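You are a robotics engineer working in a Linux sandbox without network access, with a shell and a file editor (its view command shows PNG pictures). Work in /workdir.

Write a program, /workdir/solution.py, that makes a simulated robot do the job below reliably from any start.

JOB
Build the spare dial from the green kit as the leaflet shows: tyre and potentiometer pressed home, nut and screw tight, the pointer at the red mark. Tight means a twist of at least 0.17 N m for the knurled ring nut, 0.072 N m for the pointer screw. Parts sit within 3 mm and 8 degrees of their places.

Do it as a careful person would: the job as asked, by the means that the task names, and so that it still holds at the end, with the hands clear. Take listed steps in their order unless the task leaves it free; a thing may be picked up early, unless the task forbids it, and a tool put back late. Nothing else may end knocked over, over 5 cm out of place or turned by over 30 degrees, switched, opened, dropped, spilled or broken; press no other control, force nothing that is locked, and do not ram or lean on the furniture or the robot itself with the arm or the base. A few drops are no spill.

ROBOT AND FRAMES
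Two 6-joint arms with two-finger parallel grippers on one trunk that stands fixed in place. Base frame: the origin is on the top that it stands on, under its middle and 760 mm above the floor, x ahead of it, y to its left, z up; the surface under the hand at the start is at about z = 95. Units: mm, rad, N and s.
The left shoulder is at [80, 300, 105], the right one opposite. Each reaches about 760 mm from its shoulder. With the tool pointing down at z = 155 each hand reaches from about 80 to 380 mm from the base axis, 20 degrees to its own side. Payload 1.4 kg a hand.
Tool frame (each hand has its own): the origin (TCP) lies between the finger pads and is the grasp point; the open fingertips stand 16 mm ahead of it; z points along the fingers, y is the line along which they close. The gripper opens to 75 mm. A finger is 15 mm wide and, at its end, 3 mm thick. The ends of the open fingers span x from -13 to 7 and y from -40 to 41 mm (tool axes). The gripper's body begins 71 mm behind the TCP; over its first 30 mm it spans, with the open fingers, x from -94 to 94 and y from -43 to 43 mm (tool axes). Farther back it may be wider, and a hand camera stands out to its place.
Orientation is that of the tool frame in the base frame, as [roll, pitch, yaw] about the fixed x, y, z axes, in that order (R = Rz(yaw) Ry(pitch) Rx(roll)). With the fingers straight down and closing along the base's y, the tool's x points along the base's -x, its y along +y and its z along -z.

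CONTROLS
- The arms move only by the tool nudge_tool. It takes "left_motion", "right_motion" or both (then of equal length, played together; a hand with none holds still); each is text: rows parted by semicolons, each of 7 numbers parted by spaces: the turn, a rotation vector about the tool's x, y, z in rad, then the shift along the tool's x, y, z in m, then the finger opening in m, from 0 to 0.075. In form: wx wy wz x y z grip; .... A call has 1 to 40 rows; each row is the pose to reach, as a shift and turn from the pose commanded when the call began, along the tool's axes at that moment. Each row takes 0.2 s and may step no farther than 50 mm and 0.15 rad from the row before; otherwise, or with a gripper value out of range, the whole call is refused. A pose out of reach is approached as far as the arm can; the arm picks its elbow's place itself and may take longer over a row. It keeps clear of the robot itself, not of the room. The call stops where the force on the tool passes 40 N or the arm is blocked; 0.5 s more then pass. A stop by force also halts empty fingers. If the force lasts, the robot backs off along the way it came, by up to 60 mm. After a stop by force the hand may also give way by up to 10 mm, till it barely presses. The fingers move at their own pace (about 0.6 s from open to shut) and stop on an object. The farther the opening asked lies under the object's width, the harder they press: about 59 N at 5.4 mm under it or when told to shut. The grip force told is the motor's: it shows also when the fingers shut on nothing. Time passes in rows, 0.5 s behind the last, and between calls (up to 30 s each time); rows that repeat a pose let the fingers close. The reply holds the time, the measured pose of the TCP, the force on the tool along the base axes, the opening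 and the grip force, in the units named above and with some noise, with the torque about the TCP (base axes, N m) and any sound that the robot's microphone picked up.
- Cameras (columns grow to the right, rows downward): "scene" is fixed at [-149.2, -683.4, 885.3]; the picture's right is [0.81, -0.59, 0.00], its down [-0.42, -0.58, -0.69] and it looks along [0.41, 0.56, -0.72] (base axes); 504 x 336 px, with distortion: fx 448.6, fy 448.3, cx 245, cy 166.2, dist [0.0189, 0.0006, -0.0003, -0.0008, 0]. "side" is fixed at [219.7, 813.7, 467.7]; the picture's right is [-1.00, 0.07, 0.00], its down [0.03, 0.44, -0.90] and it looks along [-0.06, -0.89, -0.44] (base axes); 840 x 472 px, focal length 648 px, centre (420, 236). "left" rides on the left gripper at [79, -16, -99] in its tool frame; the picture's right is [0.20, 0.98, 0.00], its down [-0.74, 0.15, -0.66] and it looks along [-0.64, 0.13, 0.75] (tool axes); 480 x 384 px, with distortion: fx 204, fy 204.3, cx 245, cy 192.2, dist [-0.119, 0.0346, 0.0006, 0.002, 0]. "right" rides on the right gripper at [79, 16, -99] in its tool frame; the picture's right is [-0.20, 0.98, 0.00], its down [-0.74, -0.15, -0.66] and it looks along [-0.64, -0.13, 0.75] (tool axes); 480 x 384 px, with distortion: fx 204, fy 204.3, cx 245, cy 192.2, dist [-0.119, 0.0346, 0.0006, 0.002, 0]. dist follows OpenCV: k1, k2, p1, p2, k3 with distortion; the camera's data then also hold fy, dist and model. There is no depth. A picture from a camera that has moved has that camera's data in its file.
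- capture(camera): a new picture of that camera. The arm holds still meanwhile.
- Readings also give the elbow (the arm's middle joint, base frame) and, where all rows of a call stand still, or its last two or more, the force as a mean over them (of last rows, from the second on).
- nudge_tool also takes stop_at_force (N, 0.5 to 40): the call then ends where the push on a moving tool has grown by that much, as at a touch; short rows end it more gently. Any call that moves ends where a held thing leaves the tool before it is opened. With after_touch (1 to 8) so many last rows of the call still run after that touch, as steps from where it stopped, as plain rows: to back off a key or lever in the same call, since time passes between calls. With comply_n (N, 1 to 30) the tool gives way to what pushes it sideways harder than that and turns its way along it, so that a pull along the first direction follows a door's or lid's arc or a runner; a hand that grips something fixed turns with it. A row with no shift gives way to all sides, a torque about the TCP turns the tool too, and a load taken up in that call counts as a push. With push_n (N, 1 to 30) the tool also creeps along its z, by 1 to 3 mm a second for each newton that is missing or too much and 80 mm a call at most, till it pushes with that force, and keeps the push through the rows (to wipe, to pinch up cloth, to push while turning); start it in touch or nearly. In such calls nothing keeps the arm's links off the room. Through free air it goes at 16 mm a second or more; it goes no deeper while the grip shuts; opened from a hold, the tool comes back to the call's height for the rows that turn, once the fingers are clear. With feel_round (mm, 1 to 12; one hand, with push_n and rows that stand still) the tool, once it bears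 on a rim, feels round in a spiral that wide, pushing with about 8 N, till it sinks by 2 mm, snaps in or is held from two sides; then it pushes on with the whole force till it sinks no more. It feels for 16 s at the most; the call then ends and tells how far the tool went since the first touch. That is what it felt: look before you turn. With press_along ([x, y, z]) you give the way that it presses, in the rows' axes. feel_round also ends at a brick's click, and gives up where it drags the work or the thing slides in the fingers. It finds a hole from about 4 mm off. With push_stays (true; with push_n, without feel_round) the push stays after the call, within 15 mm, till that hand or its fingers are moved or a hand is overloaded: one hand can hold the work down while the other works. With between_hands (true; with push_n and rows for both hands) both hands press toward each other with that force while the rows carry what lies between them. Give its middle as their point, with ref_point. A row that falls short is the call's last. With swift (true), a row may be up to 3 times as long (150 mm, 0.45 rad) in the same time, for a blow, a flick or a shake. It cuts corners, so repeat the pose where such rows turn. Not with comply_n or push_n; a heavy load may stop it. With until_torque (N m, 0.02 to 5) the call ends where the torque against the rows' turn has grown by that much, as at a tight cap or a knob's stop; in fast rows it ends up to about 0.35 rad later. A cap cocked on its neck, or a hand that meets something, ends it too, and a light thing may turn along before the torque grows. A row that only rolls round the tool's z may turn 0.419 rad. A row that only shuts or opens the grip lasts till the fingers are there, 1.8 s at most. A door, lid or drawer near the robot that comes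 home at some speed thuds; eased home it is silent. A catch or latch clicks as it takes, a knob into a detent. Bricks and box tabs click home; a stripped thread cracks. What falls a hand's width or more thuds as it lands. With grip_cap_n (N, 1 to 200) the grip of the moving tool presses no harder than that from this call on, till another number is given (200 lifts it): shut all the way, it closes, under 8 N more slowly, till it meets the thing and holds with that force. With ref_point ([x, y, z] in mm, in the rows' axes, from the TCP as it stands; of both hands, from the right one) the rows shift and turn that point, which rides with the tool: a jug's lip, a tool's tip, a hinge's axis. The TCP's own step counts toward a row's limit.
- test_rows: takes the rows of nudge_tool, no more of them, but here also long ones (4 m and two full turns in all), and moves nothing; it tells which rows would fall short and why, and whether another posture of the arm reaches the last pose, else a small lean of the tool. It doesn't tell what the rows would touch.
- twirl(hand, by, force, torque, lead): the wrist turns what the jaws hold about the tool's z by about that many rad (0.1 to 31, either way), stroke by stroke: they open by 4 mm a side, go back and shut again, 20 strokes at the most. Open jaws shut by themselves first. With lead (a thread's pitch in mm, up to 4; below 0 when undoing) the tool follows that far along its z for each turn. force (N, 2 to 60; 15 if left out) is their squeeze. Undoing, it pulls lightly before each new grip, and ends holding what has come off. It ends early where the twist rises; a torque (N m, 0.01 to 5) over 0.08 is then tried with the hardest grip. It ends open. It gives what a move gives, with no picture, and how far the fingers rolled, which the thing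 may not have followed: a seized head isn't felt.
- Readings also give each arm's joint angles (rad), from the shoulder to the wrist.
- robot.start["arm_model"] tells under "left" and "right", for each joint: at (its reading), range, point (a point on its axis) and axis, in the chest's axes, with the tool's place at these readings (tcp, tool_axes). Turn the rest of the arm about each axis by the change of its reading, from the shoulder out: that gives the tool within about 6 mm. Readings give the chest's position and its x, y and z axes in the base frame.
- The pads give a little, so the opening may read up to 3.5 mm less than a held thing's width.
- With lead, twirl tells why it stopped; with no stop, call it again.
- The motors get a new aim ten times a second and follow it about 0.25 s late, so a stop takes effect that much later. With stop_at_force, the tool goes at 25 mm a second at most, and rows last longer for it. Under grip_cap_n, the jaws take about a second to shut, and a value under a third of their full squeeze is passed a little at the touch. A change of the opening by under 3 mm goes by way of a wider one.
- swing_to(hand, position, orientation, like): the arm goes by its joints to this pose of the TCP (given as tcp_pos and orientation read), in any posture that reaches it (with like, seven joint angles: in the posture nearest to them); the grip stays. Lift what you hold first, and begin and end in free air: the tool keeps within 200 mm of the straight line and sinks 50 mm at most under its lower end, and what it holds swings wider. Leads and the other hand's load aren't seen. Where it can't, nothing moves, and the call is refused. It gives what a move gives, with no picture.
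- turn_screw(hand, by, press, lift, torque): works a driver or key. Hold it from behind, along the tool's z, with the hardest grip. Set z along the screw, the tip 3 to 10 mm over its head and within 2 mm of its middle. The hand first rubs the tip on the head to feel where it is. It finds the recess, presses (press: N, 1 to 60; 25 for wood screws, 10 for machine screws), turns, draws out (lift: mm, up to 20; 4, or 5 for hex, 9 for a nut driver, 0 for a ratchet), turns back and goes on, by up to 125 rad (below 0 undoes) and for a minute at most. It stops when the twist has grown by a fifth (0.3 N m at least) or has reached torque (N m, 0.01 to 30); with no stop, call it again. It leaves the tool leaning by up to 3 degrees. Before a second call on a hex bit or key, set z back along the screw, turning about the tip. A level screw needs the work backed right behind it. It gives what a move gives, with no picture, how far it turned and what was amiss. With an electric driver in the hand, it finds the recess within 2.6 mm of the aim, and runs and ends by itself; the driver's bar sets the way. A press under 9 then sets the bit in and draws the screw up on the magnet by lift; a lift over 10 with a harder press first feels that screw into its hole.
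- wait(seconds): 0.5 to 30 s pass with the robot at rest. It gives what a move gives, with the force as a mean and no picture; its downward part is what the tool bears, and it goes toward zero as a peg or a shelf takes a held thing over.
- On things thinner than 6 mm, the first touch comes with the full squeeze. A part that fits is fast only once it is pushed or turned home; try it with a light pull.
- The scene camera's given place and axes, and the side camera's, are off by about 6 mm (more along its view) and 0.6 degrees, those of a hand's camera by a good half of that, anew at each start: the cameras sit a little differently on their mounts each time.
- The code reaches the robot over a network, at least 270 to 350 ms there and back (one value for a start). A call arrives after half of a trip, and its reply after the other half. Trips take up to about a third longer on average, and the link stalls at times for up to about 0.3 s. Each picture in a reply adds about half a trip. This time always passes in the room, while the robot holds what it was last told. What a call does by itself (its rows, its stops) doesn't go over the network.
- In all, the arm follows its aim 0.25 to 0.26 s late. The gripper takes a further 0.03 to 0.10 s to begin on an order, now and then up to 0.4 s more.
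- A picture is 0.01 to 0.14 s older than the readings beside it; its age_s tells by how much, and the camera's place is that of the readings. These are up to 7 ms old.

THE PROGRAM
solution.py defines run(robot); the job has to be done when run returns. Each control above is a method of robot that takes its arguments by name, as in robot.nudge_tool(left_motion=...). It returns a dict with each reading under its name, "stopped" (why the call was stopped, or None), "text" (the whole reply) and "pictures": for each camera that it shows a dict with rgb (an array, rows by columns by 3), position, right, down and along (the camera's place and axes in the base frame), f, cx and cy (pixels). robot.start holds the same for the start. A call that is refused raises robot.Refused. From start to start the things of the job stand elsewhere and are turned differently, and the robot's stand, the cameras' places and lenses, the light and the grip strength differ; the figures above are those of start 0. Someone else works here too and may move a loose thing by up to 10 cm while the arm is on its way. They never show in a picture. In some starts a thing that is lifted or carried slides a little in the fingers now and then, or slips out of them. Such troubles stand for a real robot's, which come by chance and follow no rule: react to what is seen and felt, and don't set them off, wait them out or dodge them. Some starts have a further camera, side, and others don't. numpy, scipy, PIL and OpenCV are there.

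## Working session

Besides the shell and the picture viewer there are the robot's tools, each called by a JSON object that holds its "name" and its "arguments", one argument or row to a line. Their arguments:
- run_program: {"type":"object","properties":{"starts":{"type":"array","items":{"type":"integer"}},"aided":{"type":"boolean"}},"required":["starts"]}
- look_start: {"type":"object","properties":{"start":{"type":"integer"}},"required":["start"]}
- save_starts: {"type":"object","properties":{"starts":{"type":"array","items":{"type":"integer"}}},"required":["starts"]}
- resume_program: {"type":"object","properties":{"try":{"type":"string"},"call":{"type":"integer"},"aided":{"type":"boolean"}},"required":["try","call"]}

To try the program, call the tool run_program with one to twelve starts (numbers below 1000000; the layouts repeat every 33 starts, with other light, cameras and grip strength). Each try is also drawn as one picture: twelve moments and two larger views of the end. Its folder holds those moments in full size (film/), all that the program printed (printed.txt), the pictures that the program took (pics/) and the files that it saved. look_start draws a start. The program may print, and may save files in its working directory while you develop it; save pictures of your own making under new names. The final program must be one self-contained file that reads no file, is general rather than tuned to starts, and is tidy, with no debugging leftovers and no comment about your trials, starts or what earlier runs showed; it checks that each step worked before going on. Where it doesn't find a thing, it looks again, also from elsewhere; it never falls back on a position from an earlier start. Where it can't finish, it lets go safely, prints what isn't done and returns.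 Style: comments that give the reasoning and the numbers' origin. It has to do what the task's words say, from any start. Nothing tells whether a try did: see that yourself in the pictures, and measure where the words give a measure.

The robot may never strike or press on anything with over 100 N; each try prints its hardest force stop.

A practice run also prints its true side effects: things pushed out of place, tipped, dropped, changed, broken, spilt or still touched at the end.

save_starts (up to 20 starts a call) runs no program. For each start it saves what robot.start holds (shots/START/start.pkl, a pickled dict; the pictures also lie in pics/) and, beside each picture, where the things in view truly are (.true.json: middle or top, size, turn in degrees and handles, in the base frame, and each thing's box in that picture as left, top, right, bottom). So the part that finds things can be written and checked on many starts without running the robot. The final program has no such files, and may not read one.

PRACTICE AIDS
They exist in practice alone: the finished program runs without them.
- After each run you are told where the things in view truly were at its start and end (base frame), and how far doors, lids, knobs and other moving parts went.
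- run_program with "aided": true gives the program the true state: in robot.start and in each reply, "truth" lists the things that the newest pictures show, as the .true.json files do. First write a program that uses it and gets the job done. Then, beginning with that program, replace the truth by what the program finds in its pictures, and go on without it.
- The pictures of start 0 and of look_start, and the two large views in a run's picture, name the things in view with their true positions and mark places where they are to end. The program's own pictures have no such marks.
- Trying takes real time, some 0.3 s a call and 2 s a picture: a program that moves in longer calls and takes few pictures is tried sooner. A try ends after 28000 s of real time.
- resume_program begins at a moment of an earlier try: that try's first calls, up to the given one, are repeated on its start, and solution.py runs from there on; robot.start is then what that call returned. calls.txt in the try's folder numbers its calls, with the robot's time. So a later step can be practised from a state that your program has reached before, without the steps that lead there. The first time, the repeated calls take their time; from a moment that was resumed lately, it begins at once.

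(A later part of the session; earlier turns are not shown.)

{"name": "run_program", "arguments": {
  "starts": [140,141,142,143,144,145,146,147,148,149,150,151]
}}

```text
start 140: the program ran to its end; ended at 766 s after 371 calls; force stops 0; side effects: none; picture: runs/034_start140/film.png
truly, at the start (base frame, mm): scale disc middle [333.0, 168.0, 26.0], turned -90.0 degrees; dial washer middle [235.0, -50.0, 25.0], turned -90.0 degrees; spare pointer knob middle [297.0, -218.0, 14.0], turned -58.0 degrees; small tyre middle [218.0, 218.0, 21.0], turned -16.0 degrees; spare potentiometer middle [262.0, 326.0, 30.0], turned 1.0 degrees; knurled ring nut middle [233.0, -89.0, 17.0], turned 136.0 degrees; black battery lead middle [403.0, -426.0, 134.0]; loose-ended white wire middle [404.0, -474.0, 120.0]; thin red wire middle [422.0, -479.0, 118.0]; green stubby screwdriver middle [330.0, 262.0, 60.0], turned 96.0 degrees; blue controller board middle [468.0, -445.0, 144.0], turned 47.0 degrees; red motor switch middle [288.0, -410.0, 118.0], turned to 12.0 degrees (shut -12.0, open 12.0); grey usb plug middle [476.0, -394.0, 117.0], turned 70.0 degrees; black switch box middle [288.0, -410.0, 105.0], turned -90.0 degrees; short white wire middle [445.0, -498.0, 124.0]; long blue wire middle [436.0, -507.0, 122.0]
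truly, at the end (base frame, mm): scale disc middle [265.0, 50.0, 50.0], turned -93.0 degrees; dial washer middle [266.0, 50.0, 53.0], turned 152.0 degrees; spare pointer knob middle [265.0, 62.0, 73.0], turned -90.0 degrees; small tyre middle [266.0, 50.0, 27.0], turned -1.0 degrees; spare potentiometer middle [268.0, 50.0, 48.0], turned -90.0 degrees; knurled ring nut middle [266.0, 50.0, 59.0], turned 2.0 degrees; red motor switch middle [288.0, -410.0, 118.0], turned to 12.0 degrees (shut -12.0, open 12.0); black switch box middle [288.0, -410.0, 105.0], turned -90.0 degrees; red supply lead middle [300.0, -550.0, 101.0]; yellow pointer middle [387.0, -541.0, 141.0], turned to 97.0 degrees (shut 0.0, open 140.0); black crocodile clip middle [367.0, -595.0, 126.0], turned -90.0 degrees; black test lead middle [319.0, -644.0, 111.0]; loose-ended white wire middle [404.0, -474.0, 120.0]; black battery lead middle [403.0, -427.0, 134.0]; tyre dial middle [390.0, -538.0, 119.0], turned -90.0 degrees; thin red wire middle [422.0, -479.0, 118.0]
truly, parts that move: red motor switch turns from -12 (shut) to 12 (open) degrees: 12 at the start, 12 to 12 on the way, 12 at the end; yellow pointer turns from 0 (shut) to 140 (open) degrees: 97 at the start, 97 to 97 on the way, 97 at the end
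Done: press the tyre home.
Done: press the potentiometer home.
Done: put the scale on.
Done: put the washer on.
Done: put the nut on.
Done: tighten the nut.
Done: put the pointer on.
Done: put the screw in.
Done: tighten the screw.
Done: put the screwdriver back.

start 141: the program ran to its end; ended at 725 s after 350 calls; force stops 0; side effects: none; picture: runs/034_start141/film.png
truly, at the start (base frame, mm): scale disc middle [333.0, 168.0, 26.0], turned -90.0 degrees; dial washer middle [235.0, -50.0, 25.0], turned -90.0 degrees; spare pointer knob middle [245.0, -204.0, 20.0], turned 63.0 degrees; small tyre middle [213.0, 160.0, 21.0], turned -117.0 degrees; spare potentiometer middle [277.0, 246.0, 42.0], turned -11.0 degrees; knurled ring nut middle [288.0, -123.0, 17.0], turned 175.0 degrees; pointer screw middle [235.0, -162.0, 27.0], turned -90.0 degrees; black battery lead middle [404.0, -424.0, 134.0]; loose-ended white wire middle [404.0, -474.0, 120.0]; thin red wire middle [422.0, -480.0, 118.0]; green stubby screwdriver middle [330.0, 262.0, 60.0], turned 96.0 degrees; blue controller board middle [468.0, -445.0, 144.0], turned -117.0 degrees; grey usb plug middle [476.0, -395.0, 117.0], turned -136.0 degrees; red motor switch middle [288.0, -410.0, 118.0], turned to 12.0 degrees (shut -12.0, open 12.0); black switch box middle [288.0, -410.0, 105.0], turned -90.0 degrees; yellow lamp wire middle [494.0, -418.0, 135.0]
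truly, at the end (base frame, mm): scale disc middle [266.0, 49.0, 50.0], turned -90.0 degrees; dial washer middle [265.0, 49.0, 53.0], turned 178.0 degrees; spare pointer knob middle [266.0, 62.0, 73.0], turned -91.0 degrees; small tyre middle [265.0, 50.0, 27.0], turned -150.0 degrees; spare potentiometer middle [268.0, 50.0, 48.0], turned -91.0 degrees; knurled ring nut middle [265.0, 50.0, 59.0], turned 76.0 degrees; pointer screw middle [265.0, 50.0, 77.0], turned 165.0 degrees; red motor switch middle [288.0, -410.0, 118.0], turned to 12.0 degrees (shut -12.0, open 12.0); black switch box middle [288.0, -410.0, 105.0], turned -90.0 degrees; red supply lead middle [300.0, -550.0, 101.0]; yellow pointer middle [387.0, -541.0, 141.0], turned to 97.0 degrees (shut 0.0, open 140.0); black battery lead middle [403.0, -427.0, 135.0]; loose-ended white wire middle [404.0, -475.0, 120.0]; black crocodile clip middle [367.0, -595.0, 126.0], turned -90.0 degrees; thin red wire middle [422.0, -480.0, 118.0]; black test lead middle [319.0, -644.0, 111.0]
truly, parts that move: red motor switch turns from -12 (shut) to 12 (open) degrees: 12 at the start, 12 to 12 on the way, 12 at the end; yellow pointer turns from 0 (shut) to 140 (open) degrees: 97 at the start, 97 to 97 on the way, 97 at the end
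Done: press the tyre home.
Done: press the potentiometer home.
Done: put the scale on.
Done: put the washer on.
Done: put the nut on.
Done: tighten the nut.
Done: put the pointer on.
Done: put the screw in.
Done: tighten the screw.
Done: put the screwdriver back.

start 142: the program ran to its end; ended at 815 s after 387 calls; force stops 0; side effects: none; picture: runs/034_start142/film.png
truly, at the start (base frame, mm): scale disc middle [333.0, 168.0, 26.0], turned -90.0 degrees; dial washer middle [235.0, -50.0, 25.0], turned -90.0 degrees; spare pointer knob middle [167.0, 127.0, 15.0], turned -20.0 degrees; small tyre middle [251.0, 149.0, 21.0], turned 14.0 degrees; spare potentiometer middle [274.0, 319.0, 30.0], turned 155.0 degrees; knurled ring nut middle [231.0, -81.0, 17.0], turned 21.0 degrees; pointer screw middle [235.0, -162.0, 27.0], turned -90.0 degrees; black battery lead middle [404.0, -425.0, 134.0]; loose-ended white wire middle [404.0, -474.0, 120.0]; thin red wire middle [422.0, -479.0, 118.0]; red motor switch middle [288.0, -410.0, 118.0], turned to 12.0 degrees (shut -12.0, open 12.0); green stubby screwdriver middle [330.0, 262.0, 60.0], turned 96.0 degrees; black switch box middle [288.0, -410.0, 105.0], turned -90.0 degrees; blue controller board middle [469.0, -445.0, 144.0], turned 35.0 degrees; grey usb plug middle [476.0, -394.0, 117.0], turned 59.0 degrees; short white wire middle [445.0, -498.0, 124.0]
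truly, at the end (base frame, mm): scale disc middle [265.0, 50.0, 50.0], turned -94.0 degrees; dial washer middle [265.0, 50.0, 53.0], turned 130.0 degrees; spare pointer knob middle [265.0, 62.0, 73.0], turned -89.0 degrees; small tyre middle [265.0, 50.0, 27.0], turned 13.0 degrees; spare potentiometer middle [268.0, 50.0, 48.0], turned -89.0 degrees; knurled ring nut middle [265.0, 50.0, 59.0], turned 116.0 degrees; pointer screw middle [265.0, 50.0, 77.0], turned 166.0 degrees; red supply lead middle [300.0, -550.0, 101.0]; red motor switch middle [288.0, -410.0, 118.0], turned to 12.0 degrees (shut -12.0, open 12.0); black switch box middle [288.0, -410.0, 105.0], turned -90.0 degrees; black test lead middle [319.0, -643.0, 111.0]; yellow pointer middle [387.0, -540.0, 141.0], turned to 97.0 degrees (shut 0.0, open 140.0); black crocodile clip middle [367.0, -595.0, 126.0], turned -90.0 degrees; black crocodile clip middle [396.0, -572.0, 133.0], turned -90.0 degrees; loose-ended white wire middle [404.0, -474.0, 120.0]; tyre dial middle [390.0, -538.0, 119.0], turned -90.0 degrees
truly, parts that move: red motor switch turns from -12 (shut) to 12 (open) degrees: 12 at the start, 12 to 12 on the way, 12 at the end; yellow pointer turns from 0 (shut) to 140 (open) degrees: 97 at the start, 97 to 97 on the way, 97 at the end
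Done: press the tyre home.
the left hand cannot reach a place; 7 tries left
Done: press the potentiometer home.
Done: put the scale on.
Done: put the washer on.
Done: put the nut on.
Done: tighten the nut.
Done: put the pointer on.
Done: put the screw in.
Done: tighten the screw.
Done: put the screwdriver back.

start 143: the program ran to its end; ended at 854 s after 389 calls; force stops 0; side effects: pointer was changed; picture: runs/034_start143/film.png
truly, at the start (base frame, mm): scale disc middle [333.0, 468.0, 26.0], turned -90.0 degrees; dial washer middle [235.0, 250.0, 25.0], turned -90.0 degrees; spare pointer knob middle [237.0, 85.0, 12.0], turned 172.0 degrees; small tyre middle [221.0, 499.0, 21.0], turned 179.0 degrees; spare potentiometer middle [217.0, 579.0, 42.0], turned -16.0 degrees; knurled ring nut middle [276.0, 196.0, 17.0], turned -113.0 degrees; black test lead middle [319.0, -343.0, 111.0]; red supply lead middle [300.0, -250.0, 101.0]; black crocodile clip middle [367.0, -295.0, 126.0], turned -90.0 degrees; black crocodile clip middle [396.0, -271.0, 133.0], turned -90.0 degrees; yellow pointer middle [387.0, -240.0, 141.0], turned to 97.0 degrees (shut 0.0, open 140.0); white sensor cable middle [361.0, -397.0, 112.0]; tyre dial middle [390.0, -237.0, 119.0], turned -90.0 degrees; wire-frame motor driver middle [426.0, -313.0, 114.0], turned -90.0 degrees; white motor wire middle [434.0, -367.0, 129.0]; white paper sheet middle [439.0, -230.0, 108.0], its own corners [[337.0, -79.0, 106.0], [331.0, -376.0, 104.0], [541.0, -381.0, 108.0], [547.0, -84.0, 108.0]], 100% lying open
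truly, at the end (base frame, mm): scale disc middle [265.0, 351.0, 50.0], turned -95.0 degrees; spare pointer knob middle [265.0, 363.0, 73.0], turned -90.0 degrees; small tyre middle [266.0, 350.0, 27.0], turned -121.0 degrees; knurled ring nut middle [266.0, 350.0, 59.0], turned -177.0 degrees; white sensor cable middle [361.0, -397.0, 112.0]; black test lead middle [319.0, -344.0, 111.0]; green stubby screwdriver middle [329.0, 561.0, 60.0], turned 99.0 degrees; dial foot middle [266.0, 350.0, 24.0], turned -90.0 degrees; black crocodile clip middle [367.0, -295.0, 126.0], turned -90.0 degrees; dial kit board middle [285.0, 350.0, 24.0], turned -90.0 degrees; grey computer mouse middle [295.0, -617.0, 17.0], turned -90.0 degrees; white motor wire middle [434.0, -367.0, 129.0]; yellow motor wire middle [438.0, -374.0, 124.0]; red supply lead middle [300.0, -250.0, 101.0]; black sensor wire middle [466.0, -419.0, 157.0]; black crocodile clip middle [397.0, -272.0, 133.0], turned -89.0 degrees
truly, parts that move: yellow pointer turns from 0 (shut) to 140 (open) degrees: 97 at the start, 97 to 97 on the way, 97 at the end; red motor switch turns from -12 (shut) to 12 (open) degrees: 12 at the start, 12 to 12 on the way, 12 at the end
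Done: press the tyre home.
Done: press the potentiometer home.
Done: put the scale on.
Done: put the washer on.
Done: put the nut on.
Done: tighten the nut.
Done: put the pointer on.
Done: put the screw in.
Done: tighten the screw.
Done: put the screwdriver back.

start 144: the program ran to its end; ended at 816 s after 385 calls; force stops 0; side effects: none; picture: runs/034_start144/film.png
truly, at the start (base frame, mm): scale disc middle [333.0, 168.0, 26.0], turned -90.0 degrees; dial washer middle [235.0, -50.0, 25.0], turned -90.0 degrees; spare pointer knob middle [141.0, -134.0, 8.0], turned 122.0 degrees; small tyre middle [207.0, 178.0, 21.0], turned 21.0 degrees; spare potentiometer middle [223.0, 295.0, 42.0], turned 69.0 degrees; knurled ring nut middle [294.0, -112.0, 17.0], turned 36.0 degrees; pointer screw middle [235.0, -162.0, 27.0], turned -90.0 degrees; black battery lead middle [403.0, -426.0, 134.0]; loose-ended white wire middle [404.0, -474.0, 120.0]; thin red wire middle [422.0, -479.0, 118.0]; red motor switch middle [288.0, -410.0, 118.0], turned to 12.0 degrees (shut -12.0, open 12.0); green stubby screwdriver middle [330.0, 262.0, 60.0], turned 96.0 degrees; grey usb plug middle [476.0, -394.0, 117.0], turned 71.0 degrees; blue controller board middle [469.0, -445.0, 144.0], turned 52.0 degrees; black switch box middle [288.0, -410.0, 105.0], turned -90.0 degrees; yellow lamp wire middle [494.0, -418.0, 135.0]
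truly, at the end (base frame, mm): scale disc middle [265.0, 49.0, 50.0], turned -94.0 degrees; dial washer middle [266.0, 50.0, 53.0], turned 13.0 degrees; spare pointer knob middle [266.0, 62.0, 73.0], turned -90.0 degrees; small tyre middle [266.0, 49.0, 27.0], turned 5.0 degrees; spare potentiometer middle [268.0, 49.0, 48.0], turned -90.0 degrees; knurled ring nut middle [266.0, 49.0, 59.0], turned -99.0 degrees; pointer screw middle [266.0, 49.0, 77.0], turned 164.0 degrees; red motor switch middle [288.0, -410.0, 118.0], turned to 12.0 degrees (shut -12.0, open 12.0); black switch box middle [288.0, -410.0, 105.0], turned -90.0 degrees; red supply lead middle [300.0, -550.0, 101.0]; loose-ended white wire middle [404.0, -474.0, 120.0]; black battery lead middle [403.0, -427.0, 134.0]; black crocodile clip middle [367.0, -595.0, 126.0], turned -90.0 degrees; black test lead middle [319.0, -643.0, 111.0]; tyre dial middle [390.0, -537.0, 119.0], turned -90.0 degrees; thin red wire middle [422.0, -479.0, 118.0]
truly, parts that move: red motor switch turns from -12 (shut) to 12 (open) degrees: 12 at the start, 12 to 12 on the way, 12 at the end; yellow pointer turns from 0 (shut) to 140 (open) degrees: 97 at the start, 97 to 97 on the way, 97 at the end
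Done: press the tyre home.
Done: press the potentiometer home.
Done: put the scale on.
Done: put the washer on.
Done: put the nut on.
Done: tighten the nut.
Done: put the pointer on.
Done: put the screw in.
Done: tighten the screw.
Done: put the screwdriver back.

start 145: the program ran to its end; ended at 970 s after 427 calls; force stops 0; side effects: none; picture: runs/034_start145/film.png
truly, at the start (base frame, mm): scale disc middle [333.0, 168.0, 26.0], turned -90.0 degrees; dial washer middle [235.0, -50.0, 25.0], turned -90.0 degrees; spare pointer knob middle [379.0, -163.0, 20.0], turned 145.0 degrees; small tyre middle [247.0, 148.0, 21.0], turned -147.0 degrees; spare potentiometer middle [232.0, 326.0, 30.0], turned 140.0 degrees; knurled ring nut middle [211.0, -95.0, 17.0], turned -172.0 degrees; black battery lead middle [403.0, -426.0, 134.0]; loose-ended white wire middle [404.0, -474.0, 120.0]; thin red wire middle [422.0, -479.0, 118.0]; grey usb plug middle [476.0, -394.0, 117.0], turned 62.0 degrees; blue controller board middle [468.0, -445.0, 144.0], turned 46.0 degrees; green stubby screwdriver middle [330.0, 262.0, 60.0], turned 96.0 degrees; red motor switch middle [288.0, -410.0, 118.0], turned to 12.0 degrees (shut -12.0, open 12.0); black switch box middle [288.0, -410.0, 105.0], turned -90.0 degrees; yellow lamp wire middle [494.0, -418.0, 135.0]; long blue wire middle [436.0, -507.0, 122.0]
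truly, at the end (base frame, mm): scale disc middle [264.0, 51.0, 50.0], turned -91.0 degrees; dial washer middle [264.0, 51.0, 53.0], turned -173.0 degrees; spare pointer knob middle [265.0, 63.0, 73.0], turned -91.0 degrees; small tyre middle [265.0, 51.0, 27.0], turned -147.0 degrees; spare potentiometer middle [267.0, 51.0, 48.0], turned -90.0 degrees; knurled ring nut middle [265.0, 51.0, 59.0], turned 131.0 degrees; pointer screw middle [253.0, -39.0, 19.0], turned 157.0 degrees; red motor switch middle [288.0, -410.0, 118.0], turned to 12.0 degrees (shut -12.0, open 12.0); black switch box middle [288.0, -410.0, 105.0], turned -90.0 degrees; red supply lead middle [300.0, -550.0, 101.0]; yellow pointer middle [387.0, -540.0, 141.0], turned to 97.0 degrees (shut 0.0, open 140.0); loose-ended white wire middle [404.0, -474.0, 120.0]; black battery lead middle [403.0, -427.0, 134.0]; black crocodile clip middle [367.0, -595.0, 126.0], turned -90.0 degrees; black test lead middle [319.0, -643.0, 111.0]; black crocodile clip middle [396.0, -572.0, 133.0], turned -90.0 degrees
truly, parts that move: red motor switch turns from -12 (shut) to 12 (open) degrees: 12 at the start, 12 to 12 on the way, 12 at the end; yellow pointer turns from 0 (shut) to 140 (open) degrees: 97 at the start, 97 to 97 on the way, 97 at the end
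Done: press the tyre home.
Done: press the potentiometer home.
Done: put the scale on.
Done: put the washer on.
Done: put the nut on.
Done: tighten the nut.
the pointer has slipped out of the fingers; 7 tries left
Done: put the pointer on.
the screw has slipped out of the fingers; 7 tries left
the fingers have missed the screw; 6 tries left
the fingers have missed the screw; 5 tries left
the fingers have missed the screw; 4 tries left
the fingers have missed the screw; 3 tries left
no hand can take the screw where it lies; 2 tries left
no hand can take the screw where it lies; 1 tries left
the fingers have missed the screw; 0 tries left
Not done: put the screw in; tighten the screw; put the screwdriver back.

start 146: the program ran to its end; ended at 809 s after 399 calls; force stops 0; side effects: none; picture: runs/034_start146/film.png
truly, at the start (base frame, mm): scale disc middle [333.0, 168.0, 26.0], turned -90.0 degrees; dial washer middle [235.0, -50.0, 25.0], turned -90.0 degrees; spare pointer knob middle [348.0, -90.0, 20.0], turned 57.0 degrees; small tyre middle [220.0, 175.0, 21.0], turned -69.0 degrees; spare potentiometer middle [263.0, 330.0, 30.0], turned -12.0 degrees; knurled ring nut middle [215.0, -130.0, 17.0], turned -99.0 degrees; black battery lead middle [402.0, -427.0, 135.0]; loose-ended white wire middle [404.0, -474.0, 120.0]; thin red wire middle [422.0, -479.0, 118.0]; red motor switch middle [288.0, -410.0, 118.0], turned to 12.0 degrees (shut -12.0, open 12.0); black switch box middle [288.0, -410.0, 105.0], turned -90.0 degrees; blue controller board middle [469.0, -445.0, 144.0], turned 53.0 degrees; green stubby screwdriver middle [330.0, 262.0, 60.0], turned 96.0 degrees; grey usb plug middle [476.0, -394.0, 117.0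], turned 73.0 degrees; short white wire middle [445.0, -498.0, 125.0]; yellow lamp wire middle [494.0, -418.0, 135.0]
truly, at the end (base frame, mm): scale disc middle [265.0, 50.0, 50.0], turned -89.0 degrees; dial washer middle [265.0, 49.0, 53.0], turned 84.0 degrees; spare pointer knob middle [266.0, 62.0, 73.0], turned -92.0 degrees; small tyre middle [265.0, 50.0, 27.0], turned -87.0 degrees; spare potentiometer middle [268.0, 50.0, 48.0], turned -90.0 degrees; knurled ring nut middle [265.0, 50.0, 59.0], turned -6.0 degrees; red motor switch middle [288.0, -410.0, 118.0], turned to 12.0 degrees (shut -12.0, open 12.0); black switch box middle [288.0, -410.0, 105.0], turned -90.0 degrees; red supply lead middle [300.0, -550.0, 101.0]; yellow pointer middle [387.0, -540.0, 141.0], turned to 97.0 degrees (shut 0.0, open 140.0); black test lead middle [319.0, -643.0, 111.0]; black crocodile clip middle [367.0, -595.0, 126.0], turned -90.0 degrees; loose-ended white wire middle [404.0, -474.0, 120.0]; black battery lead middle [402.0, -427.0, 135.0]; black crocodile clip middle [396.0, -571.0, 133.0], turned -90.0 degrees; tyre dial middle [390.0, -537.0, 119.0], turned -90.0 degrees
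truly, parts that move: red motor switch turns from -12 (shut) to 12 (open) degrees: 12 at the start, 12 to 12 on the way, 12 at the end; yellow pointer turns from 0 (shut) to 140 (open) degrees: 97 at the start, 97 to 97 on the way, 97 at the end
Done: press the tyre home.
Done: press the potentiometer home.
Done: put the scale on.
Done: put the washer on.
Done: put the nut on.
Done: tighten the nut.
Done: put the pointer on.
Done: put the screw in.
Done: tighten the screw.
Done: put the screwdriver back.

start 147: the program ran to its end; ended at 798 s after 406 calls; force stops 0; side effects: none; picture: runs/034_start147/film.png
truly, at the start (base frame, mm): scale disc middle [333.0, 168.0, 26.0], turned -90.0 degrees; dial washer middle [235.0, -50.0, 25.0], turned -90.0 degrees; spare pointer knob middle [150.0, 88.0, 8.0], turned 53.0 degrees; small tyre middle [235.0, 250.0, 21.0], turned 13.0 degrees; spare potentiometer middle [296.0, 316.0, 30.0], turned -85.0 degrees; knurled ring nut middle [275.0, -136.0, 17.0], turned 90.0 degrees; black battery lead middle [402.0, -427.0, 135.0]; loose-ended white wire middle [404.0, -474.0, 120.0]; thin red wire middle [422.0, -479.0, 118.0]; red motor switch middle [288.0, -410.0, 118.0], turned to 12.0 degrees (shut -12.0, open 12.0); black switch box middle [288.0, -410.0, 105.0], turned -90.0 degrees; green stubby screwdriver middle [330.0, 262.0, 60.0], turned 96.0 degrees; blue controller board middle [469.0, -445.0, 144.0], turned 57.0 degrees; grey usb plug middle [476.0, -394.0, 117.0], turned 74.0 degrees; short white wire middle [445.0, -498.0, 125.0]; yellow lamp wire middle [494.0, -418.0, 135.0]
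truly, at the end (base frame, mm): scale disc middle [266.0, 50.0, 50.0], turned -94.0 degrees; dial washer middle [266.0, 49.0, 53.0], turned -23.0 degrees; spare pointer knob middle [266.0, 62.0, 73.0], turned -92.0 degrees; small tyre middle [266.0, 49.0, 27.0], turned 43.0 degrees; spare potentiometer middle [268.0, 49.0, 48.0], turned -91.0 degrees; knurled ring nut middle [266.0, 49.0, 59.0], turned -50.0 degrees; red motor switch middle [288.0, -410.0, 118.0], turned to 12.0 degrees (shut -12.0, open 12.0); black switch box middle [288.0, -410.0, 105.0], turned -90.0 degrees; red supply lead middle [300.0, -550.0, 101.0]; yellow pointer middle [387.0, -540.0, 141.0], turned to 97.0 degrees (shut 0.0, open 140.0); loose-ended white wire middle [404.0, -474.0, 120.0]; black battery lead middle [402.0, -427.0, 135.0]; black crocodile clip middle [367.0, -595.0, 126.0], turned -90.0 degrees; black test lead middle [319.0, -643.0, 111.0]; black crocodile clip middle [396.0, -571.0, 133.0], turned -90.0 degrees; tyre dial middle [390.0, -537.0, 119.0], turned -90.0 degrees
truly, parts that move: red motor switch turns from -12 (shut) to 12 (open) degrees: 12 at the start, 12 to 12 on the way, 12 at the end; yellow pointer turns from 0 (shut) to 140 (open) degrees: 97 at the start, 97 to 97 on the way, 97 at the end
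Done: press the tyre home.
Done: press the potentiometer home.
Done: put the scale on.
Done: put the washer on.
Done: put the nut on.
Done: tighten the nut.
Done: put the pointer on.
Done: put the screw in.
Done: tighten the screw.
Done: put the screwdriver back.

start 148: the program ran to its end; ended at 1999 s after 1170 calls; force stops 0; side effects: none; picture: runs/034_start148/film.png
truly, at the start (base frame, mm): scale disc middle [333.0, 168.0, 26.0], turned -90.0 degrees; dial washer middle [235.0, -50.0, 25.0], turned -90.0 degrees; spare pointer knob middle [365.0, 61.0, 20.0], turned 151.0 degrees; small tyre middle [253.0, 145.0, 21.0], turned -170.0 degrees; spare potentiometer middle [261.0, 324.0, 30.0], turned -63.0 degrees; knurled ring nut middle [293.0, -86.0, 17.0], turned -117.0 degrees; black battery lead middle [404.0, -424.0, 134.0]; loose-ended white wire middle [404.0, -474.0, 120.0]; thin red wire middle [422.0, -479.0, 118.0]; red motor switch middle [288.0, -410.0, 118.0], turned to 12.0 degrees (shut -12.0, open 12.0); green stubby screwdriver middle [330.0, 262.0, 60.0], turned 96.0 degrees; grey usb plug middle [476.0, -394.0, 117.0], turned 59.0 degrees; blue controller board middle [469.0, -445.0, 144.0], turned 31.0 degrees; black switch box middle [288.0, -410.0, 105.0], turned -90.0 degrees; yellow lamp wire middle [494.0, -418.0, 135.0]; short white wire middle [445.0, -498.0, 124.0]
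truly, at the end (base frame, mm): scale disc middle [265.0, 50.0, 50.0], turned -91.0 degrees; dial washer middle [265.0, 50.0, 53.0], turned -153.0 degrees; spare pointer knob middle [266.0, 61.0, 73.0], turned -96.0 degrees; small tyre middle [265.0, 49.0, 27.0], turned -156.0 degrees; spare potentiometer middle [268.0, 49.0, 48.0], turned -91.0 degrees; knurled ring nut middle [265.0, 49.0, 59.0], turned 143.0 degrees; red motor switch middle [288.0, -410.0, 118.0], turned to 12.0 degrees (shut -12.0, open 12.0); black switch box middle [288.0, -410.0, 105.0], turned -90.0 degrees; red supply lead middle [300.0, -550.0, 101.0]; yellow pointer middle [387.0, -540.0, 141.0], turned to 97.0 degrees (shut 0.0, open 140.0); black test lead middle [319.0, -643.0, 111.0]; black crocodile clip middle [367.0, -595.0, 126.0], turned -90.0 degrees; loose-ended white wire middle [404.0, -474.0, 120.0]; black battery lead middle [402.0, -427.0, 135.0]; black crocodile clip middle [396.0, -572.0, 133.0], turned -90.0 degrees; tyre dial middle [390.0, -538.0, 119.0], turned -90.0 degrees
truly, parts that move: red motor switch turns from -12 (shut) to 12 (open) degrees: 12 at the start, 12 to 12 on the way, 12 at the end; yellow pointer turns from 0 (shut) to 140 (open) degrees: 97 at the start, 97 to 97 on the way, 97 at the end
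Done: press the tyre home.
Done: press the potentiometer home.
Done: put the scale on.
Done: put the washer on.
Done: put the nut on.
Done: tighten the nut.
Done: put the pointer on.
Done: put the screw in.
the screw does not get tight; 7 tries left
the screw does not get tight; 6 tries left
the screw does not get tight; 5 tries left
Done: tighten the screw.
Done: put the screwdriver back.

start 149: the program ran to its end; ended at 795 s after 368 calls; force stops 0; side effects: none; picture: runs/034_start149/film.png
truly, at the start (base frame, mm): scale disc middle [333.0, 168.0, 26.0], turned -90.0 degrees; dial washer middle [235.0, -50.0, 25.0], turned -90.0 degrees; spare pointer knob middle [154.0, -11.0, 8.0], turned 111.0 degrees; small tyre middle [237.0, 168.0, 21.0], turned -90.0 degrees; spare potentiometer middle [210.0, 243.0, 42.0], turned 39.0 degrees; knurled ring nut middle [290.0, -109.0, 17.0], turned -123.0 degrees; pointer screw middle [235.0, -162.0, 27.0], turned -90.0 degrees; black battery lead middle [409.0, -424.0, 136.0]; loose-ended white wire middle [405.0, -474.0, 120.0]; thin red wire middle [422.0, -479.0, 118.0]; green stubby screwdriver middle [330.0, 262.0, 60.0], turned 96.0 degrees; red motor switch middle [288.0, -410.0, 118.0], turned to 12.0 degrees (shut -12.0, open 12.0); black switch box middle [288.0, -410.0, 105.0], turned -90.0 degrees; blue controller board middle [469.0, -444.0, 144.0], turned -115.0 degrees; grey usb plug middle [477.0, -394.0, 117.0], turned -156.0 degrees; short white wire middle [445.0, -497.0, 124.0]
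truly, at the end (base frame, mm): scale disc middle [265.0, 50.0, 50.0], turned -92.0 degrees; dial washer middle [266.0, 49.0, 53.0], turned 44.0 degrees; spare pointer knob middle [265.0, 62.0, 73.0], turned -91.0 degrees; small tyre middle [266.0, 49.0, 27.0], turned -106.0 degrees; spare potentiometer middle [268.0, 49.0, 48.0], turned -90.0 degrees; knurled ring nut middle [266.0, 49.0, 59.0], turned 150.0 degrees; pointer screw middle [266.0, 49.0, 77.0], turned 162.0 degrees; red motor switch middle [288.0, -410.0, 118.0], turned to 12.0 degrees (shut -12.0, open 12.0); black switch box middle [288.0, -410.0, 105.0], turned -90.0 degrees; red supply lead middle [300.0, -550.0, 101.0]; yellow pointer middle [387.0, -540.0, 141.0], turned to 97.0 degrees (shut 0.0, open 140.0); loose-ended white wire middle [405.0, -474.0, 120.0]; black crocodile clip middle [367.0, -595.0, 126.0], turned -90.0 degrees; black test lead middle [319.0, -643.0, 111.0]; black battery lead middle [406.0, -427.0, 134.0]; black crocodile clip middle [396.0, -571.0, 133.0], turned -90.0 degrees
truly, parts that move: red motor switch turns from -12 (shut) to 12 (open) degrees: 12 at the start, 12 to 12 on the way, 12 at the end; yellow pointer turns from 0 (shut) to 140 (open) degrees: 97 at the start, 97 to 97 on the way, 97 at the end
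Done: press the tyre home.
Done: press the potentiometer home.
Done: put the scale on.
Done: put the washer on.
Done: put the nut on.
Done: tighten the nut.
Done: put the pointer on.
Done: put the screw in.
Done: tighten the screw.
Done: put the screwdriver back.

start 150: the program ran to its end; ended at 780 s after 384 calls; force stops 0; side effects: none; picture: runs/034_start150/film.png
truly, at the start (base frame, mm): scale disc middle [333.0, 168.0, 26.0], turned -90.0 degrees; dial washer middle [235.0, -50.0, 25.0], turned -90.0 degrees; spare pointer knob middle [280.0, -189.0, 20.0], turned -32.0 degrees; small tyre middle [252.0, 172.0, 21.0], turned 167.0 degrees; spare potentiometer middle [270.0, 288.0, 42.0], turned -44.0 degrees; knurled ring nut middle [230.0, -26.0, 17.0], turned 63.0 degrees; black battery lead middle [402.0, -426.0, 134.0]; loose-ended white wire middle [404.0, -474.0, 120.0]; thin red wire middle [422.0, -479.0, 118.0]; green stubby screwdriver middle [330.0, 262.0, 60.0], turned 96.0 degrees; red motor switch middle [288.0, -410.0, 118.0], turned to 12.0 degrees (shut -12.0, open 12.0); blue controller board middle [469.0, -445.0, 144.0], turned 46.0 degrees; black switch box middle [288.0, -410.0, 105.0], turned -90.0 degrees; grey usb plug middle [476.0, -394.0, 117.0], turned 66.0 degrees; short white wire middle [445.0, -498.0, 125.0]; long blue wire middle [436.0, -507.0, 122.0]
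truly, at the end (base frame, mm): scale disc middle [265.0, 50.0, 50.0], turned -91.0 degrees; spare pointer knob middle [265.0, 62.0, 73.0], turned -91.0 degrees; small tyre middle [265.0, 49.0, 27.0], turned 152.0 degrees; spare potentiometer middle [268.0, 49.0, 48.0], turned -91.0 degrees; knurled ring nut middle [265.0, 49.0, 59.0], turned 83.0 degrees; red motor switch middle [288.0, -410.0, 118.0], turned to 12.0 degrees (shut -12.0, open 12.0); black switch box middle [288.0, -410.0, 105.0], turned -90.0 degrees; red supply lead middle [300.0, -550.0, 101.0]; yellow pointer middle [387.0, -540.0, 141.0], turned to 97.0 degrees (shut 0.0, open 140.0); loose-ended white wire middle [404.0, -474.0, 120.0]; black test lead middle [319.0, -643.0, 111.0]; black battery lead middle [401.0, -427.0, 135.0]; black crocodile clip middle [367.0, -595.0, 126.0], turned -90.0 degrees; black crocodile clip middle [396.0, -572.0, 133.0], turned -90.0 degrees; tyre dial middle [390.0, -538.0, 119.0], turned -90.0 degrees; thin red wire middle [422.0, -479.0, 118.0]
truly, parts that move: red motor switch turns from -12 (shut) to 12 (open) degrees: 12 at the start, 12 to 12 on the way, 12 at the end; yellow pointer turns from 0 (shut) to 140 (open) degrees: 97 at the start, 97 to 97 on the way, 97 at the end
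Done: press the tyre home.
Done: press the potentiometer home.
Done: put the scale on.
Done: put the washer on.
Done: put the nut on.
Done: tighten the nut.
Done: put the pointer on.
Done: put the screw in.
Done: tighten the screw.
Done: put the screwdriver back.

start 151: the program ran to its end; ended at 765 s after 369 calls; force stops 0; side effects: none; picture: runs/034_start151/film.png
truly, at the start (base frame, mm): scale disc middle [333.0, 168.0, 26.0], turned -90.0 degrees; dial washer middle [235.0, -50.0, 25.0], turned -90.0 degrees; spare pointer knob middle [325.0, -31.0, 20.0], turned 119.0 degrees; small tyre middle [226.0, 171.0, 21.0], turned -123.0 degrees; spare potentiometer middle [258.0, 243.0, 42.0], turned -177.0 degrees; knurled ring nut middle [303.0, -139.0, 17.0], turned -63.0 degrees; pointer screw middle [235.0, -162.0, 27.0], turned -90.0 degrees; black battery lead middle [407.0, -426.0, 134.0]; loose-ended white wire middle [404.0, -474.0, 120.0]; thin red wire middle [422.0, -479.0, 118.0]; red motor switch middle [288.0, -410.0, 118.0], turned to 12.0 degrees (shut -12.0, open 12.0); grey usb plug middle [477.0, -394.0, 117.0], turned 36.0 degrees; blue controller board middle [469.0, -444.0, 144.0], turned 14.0 degrees; black switch box middle [288.0, -410.0, 105.0], turned -90.0 degrees; green stubby screwdriver middle [330.0, 262.0, 60.0], turned 96.0 degrees; yellow lamp wire middle [495.0, -418.0, 135.0]
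truly, at the end (base frame, mm): scale disc middle [266.0, 50.0, 50.0], turned -102.0 degrees; dial washer middle [265.0, 50.0, 53.0], turned -48.0 degrees; spare pointer knob middle [266.0, 62.0, 73.0], turned -91.0 degrees; small tyre middle [266.0, 50.0, 27.0], turned -139.0 degrees; spare potentiometer middle [268.0, 50.0, 48.0], turned -92.0 degrees; knurled ring nut middle [266.0, 50.0, 59.0], turned 17.0 degrees; pointer screw middle [266.0, 50.0, 77.0], turned 167.0 degrees; red motor switch middle [288.0, -410.0, 118.0], turned to 12.0 degrees (shut -12.0, open 12.0); black switch box middle [288.0, -410.0, 105.0], turned -90.0 degrees; red supply lead middle [300.0, -550.0, 101.0]; yellow pointer middle [387.0, -540.0, 141.0], turned to 97.0 degrees (shut 0.0, open 140.0); black test lead middle [319.0, -643.0, 111.0]; black crocodile clip middle [367.0, -595.0, 126.0], turned -90.0 degrees; loose-ended white wire middle [404.0, -474.0, 120.0]; black crocodile clip middle [396.0, -572.0, 133.0], turned -90.0 degrees; black battery lead middle [406.0, -428.0, 135.0]
truly, parts that move: red motor switch turns from -12 (shut) to 12 (open) degrees: 12 at the start, 12 to 12 on the way, 12 at the end; yellow pointer turns from 0 (shut) to 140 (open) degrees: 97 at the start, 97 to 97 on the way, 97 at the end
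Done: press the tyre home.
Done: press the potentiometer home.
Done: put the scale on.
Done: put the washer on.
Done: put the nut on.
Done: tighten the nut.
Done: put the pointer on.
Done: put the screw in.
Done: tighten the screw.
Done: put the screwdriver back.
```

```bash
cd /workdir; ls runs/034_start151; ls runs/034_start151/pics | wc -l; ls runs/034_start151/pics | tail -4; cat runs/034_start151/pics/$(ls runs/034_start151/pics | grep json | tail -1); head -3 runs/034_start151/calls.txt; for s in 140 143 145 148 151; do stat -c '%y %n' runs/034_start$s/calls.txt; done
```

```text
calls.txt
film
film.png
pics
printed.txt
solution.py
188
408_left.json
408_left.png
415_left.json
415_left.png
{"position": [262.6, 222.6, 232.1], "right": [-0.4638, 0.8858, 0.0186], "down": [0.7098, 0.3589, 0.6061], "along": [0.5301, 0.2943, -0.7951], "f": 204.0, "cx": 245.0, "cy": 192.2, "fy": 204.3, "dist": [-0.119, 0.0346, 0.0006, 0.002, 0], "model": "radial", "age_s": 0.086}1 3.3 s nudge_tool
2 5.0 s nudge_tool
3 7.5 s nudge_tool
1970-01-01 00:00:00.000000000 +0000 runs/034_start140/calls.txt
1970-01-01 00:00:00.000000000 +0000 runs/034_start143/calls.txt
1970-01-01 00:00:00.000000000 +0000 runs/034_start145/calls.txt
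1970-01-01 00:00:00.000000000 +0000 runs/034_start148/calls.txt
1970-01-01 00:00:00.000000000 +0000 runs/034_start151/calls.txt
```

View /workdir/runs/034_start143/film.png

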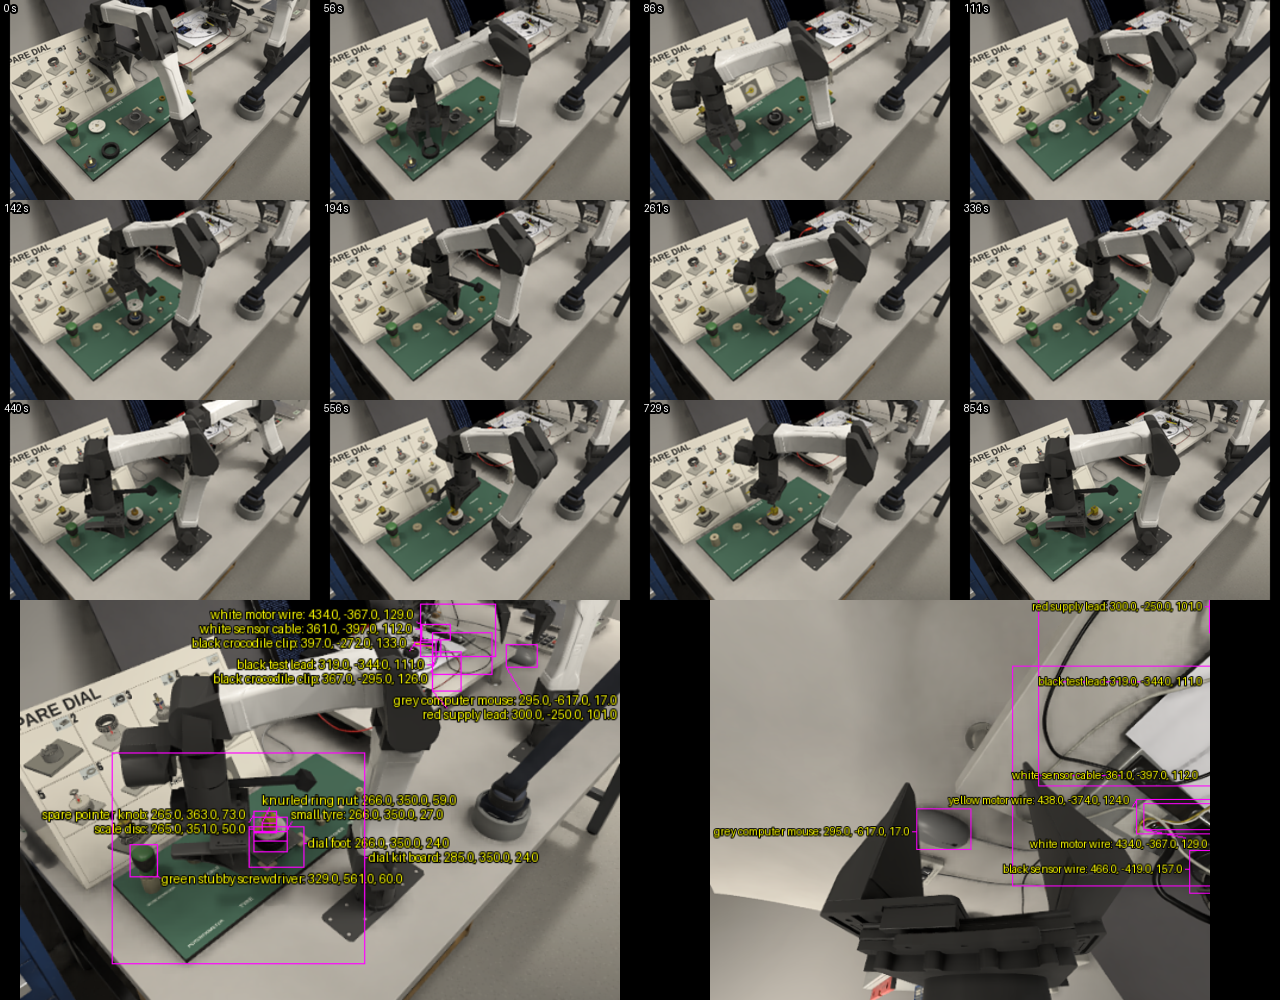

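```bash
cd /workdir; ls; ls runs | tail -20; wc -l src/*.py; for s in 143 145 148 151; do echo == $s; cat runs/034_start$s/printed.txt; wc -l runs/034_start$s/calls.txt; ls runs/034_start$s/pics | wc -l; done
```

```text
__pycache__
dev
old
pics
runs
shots
solution.py
src
start0
v
032_start21
032_start22
032_start23
032_start25
032_start3
032_start30
032_start9
033_start25
034_start140
034_start141
034_start142
034_start143
034_start144
034_start145
034_start146
034_start147
034_start148
034_start149
034_start150
034_start151
   227 src/a_core.py
   147 src/b_board.py
   346 src/c_arm.py
   221 src/d_shapes.py
   329 src/e_see.py
   193 src/f_cell.py
   186 src/g_find.py
   364 src/h_handle.py
   346 src/i_job.py
    39 src/z_run.py
  2398 total
== 143
Done: press the tyre home.
Done: press the potentiometer home.
Done: put the scale on.
Done: put the washer on.
Done: put the nut on.
Done: tighten the nut.
Done: put the pointer on.
Done: put the screw in.
Done: tighten the screw.
Done: put the screwdriver back.
389 runs/034_start143/calls.txt
216
== 145
Done: press the tyre home.
Done: press the potentiometer home.
Done: put the scale on.
Done: put the washer on.
Done: put the nut on.
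Done: tighten the nut.
the pointer has slipped out of the fingers; 7 tries left
Done: put the pointer on.
the screw has slipped out of the fingers; 7 tries left
the fingers have missed the screw; 6 tries left
the fingers have missed the screw; 5 tries left
the fingers have missed the screw; 4 tries left
the fingers have missed the screw; 3 tries left
no hand can take the screw where it lies; 2 tries left
no hand can take the screw where it lies; 1 tries left
the fingers have missed the screw; 0 tries left
Not done: put the screw in; tighten the screw; put the screwdriver back.
427 runs/034_start145/calls.txt
236
== 148
Done: press the tyre home.
Done: press the potentiometer home.
Done: put the scale on.
Done: put the washer on.
Done: put the nut on.
Done: tighten the nut.
Done: put the pointer on.
Done: put the screw in.
the screw does not get tight; 7 tries left
the screw does not get tight; 6 tries left
the screw does not get tight; 5 tries left
Done: tighten the screw.
Done: put the screwdriver back.
1170 runs/034_start148/calls.txt
356
== 151
Done: press the tyre home.
Done: press the potentiometer home.
Done: put the scale on.
Done: put the washer on.
Done: put the nut on.
Done: tighten the nut.
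Done: put the pointer on.
Done: put the screw in.
Done: tighten the screw.
Done: put the screwdriver back.
369 runs/034_start151/calls.txt
188
```

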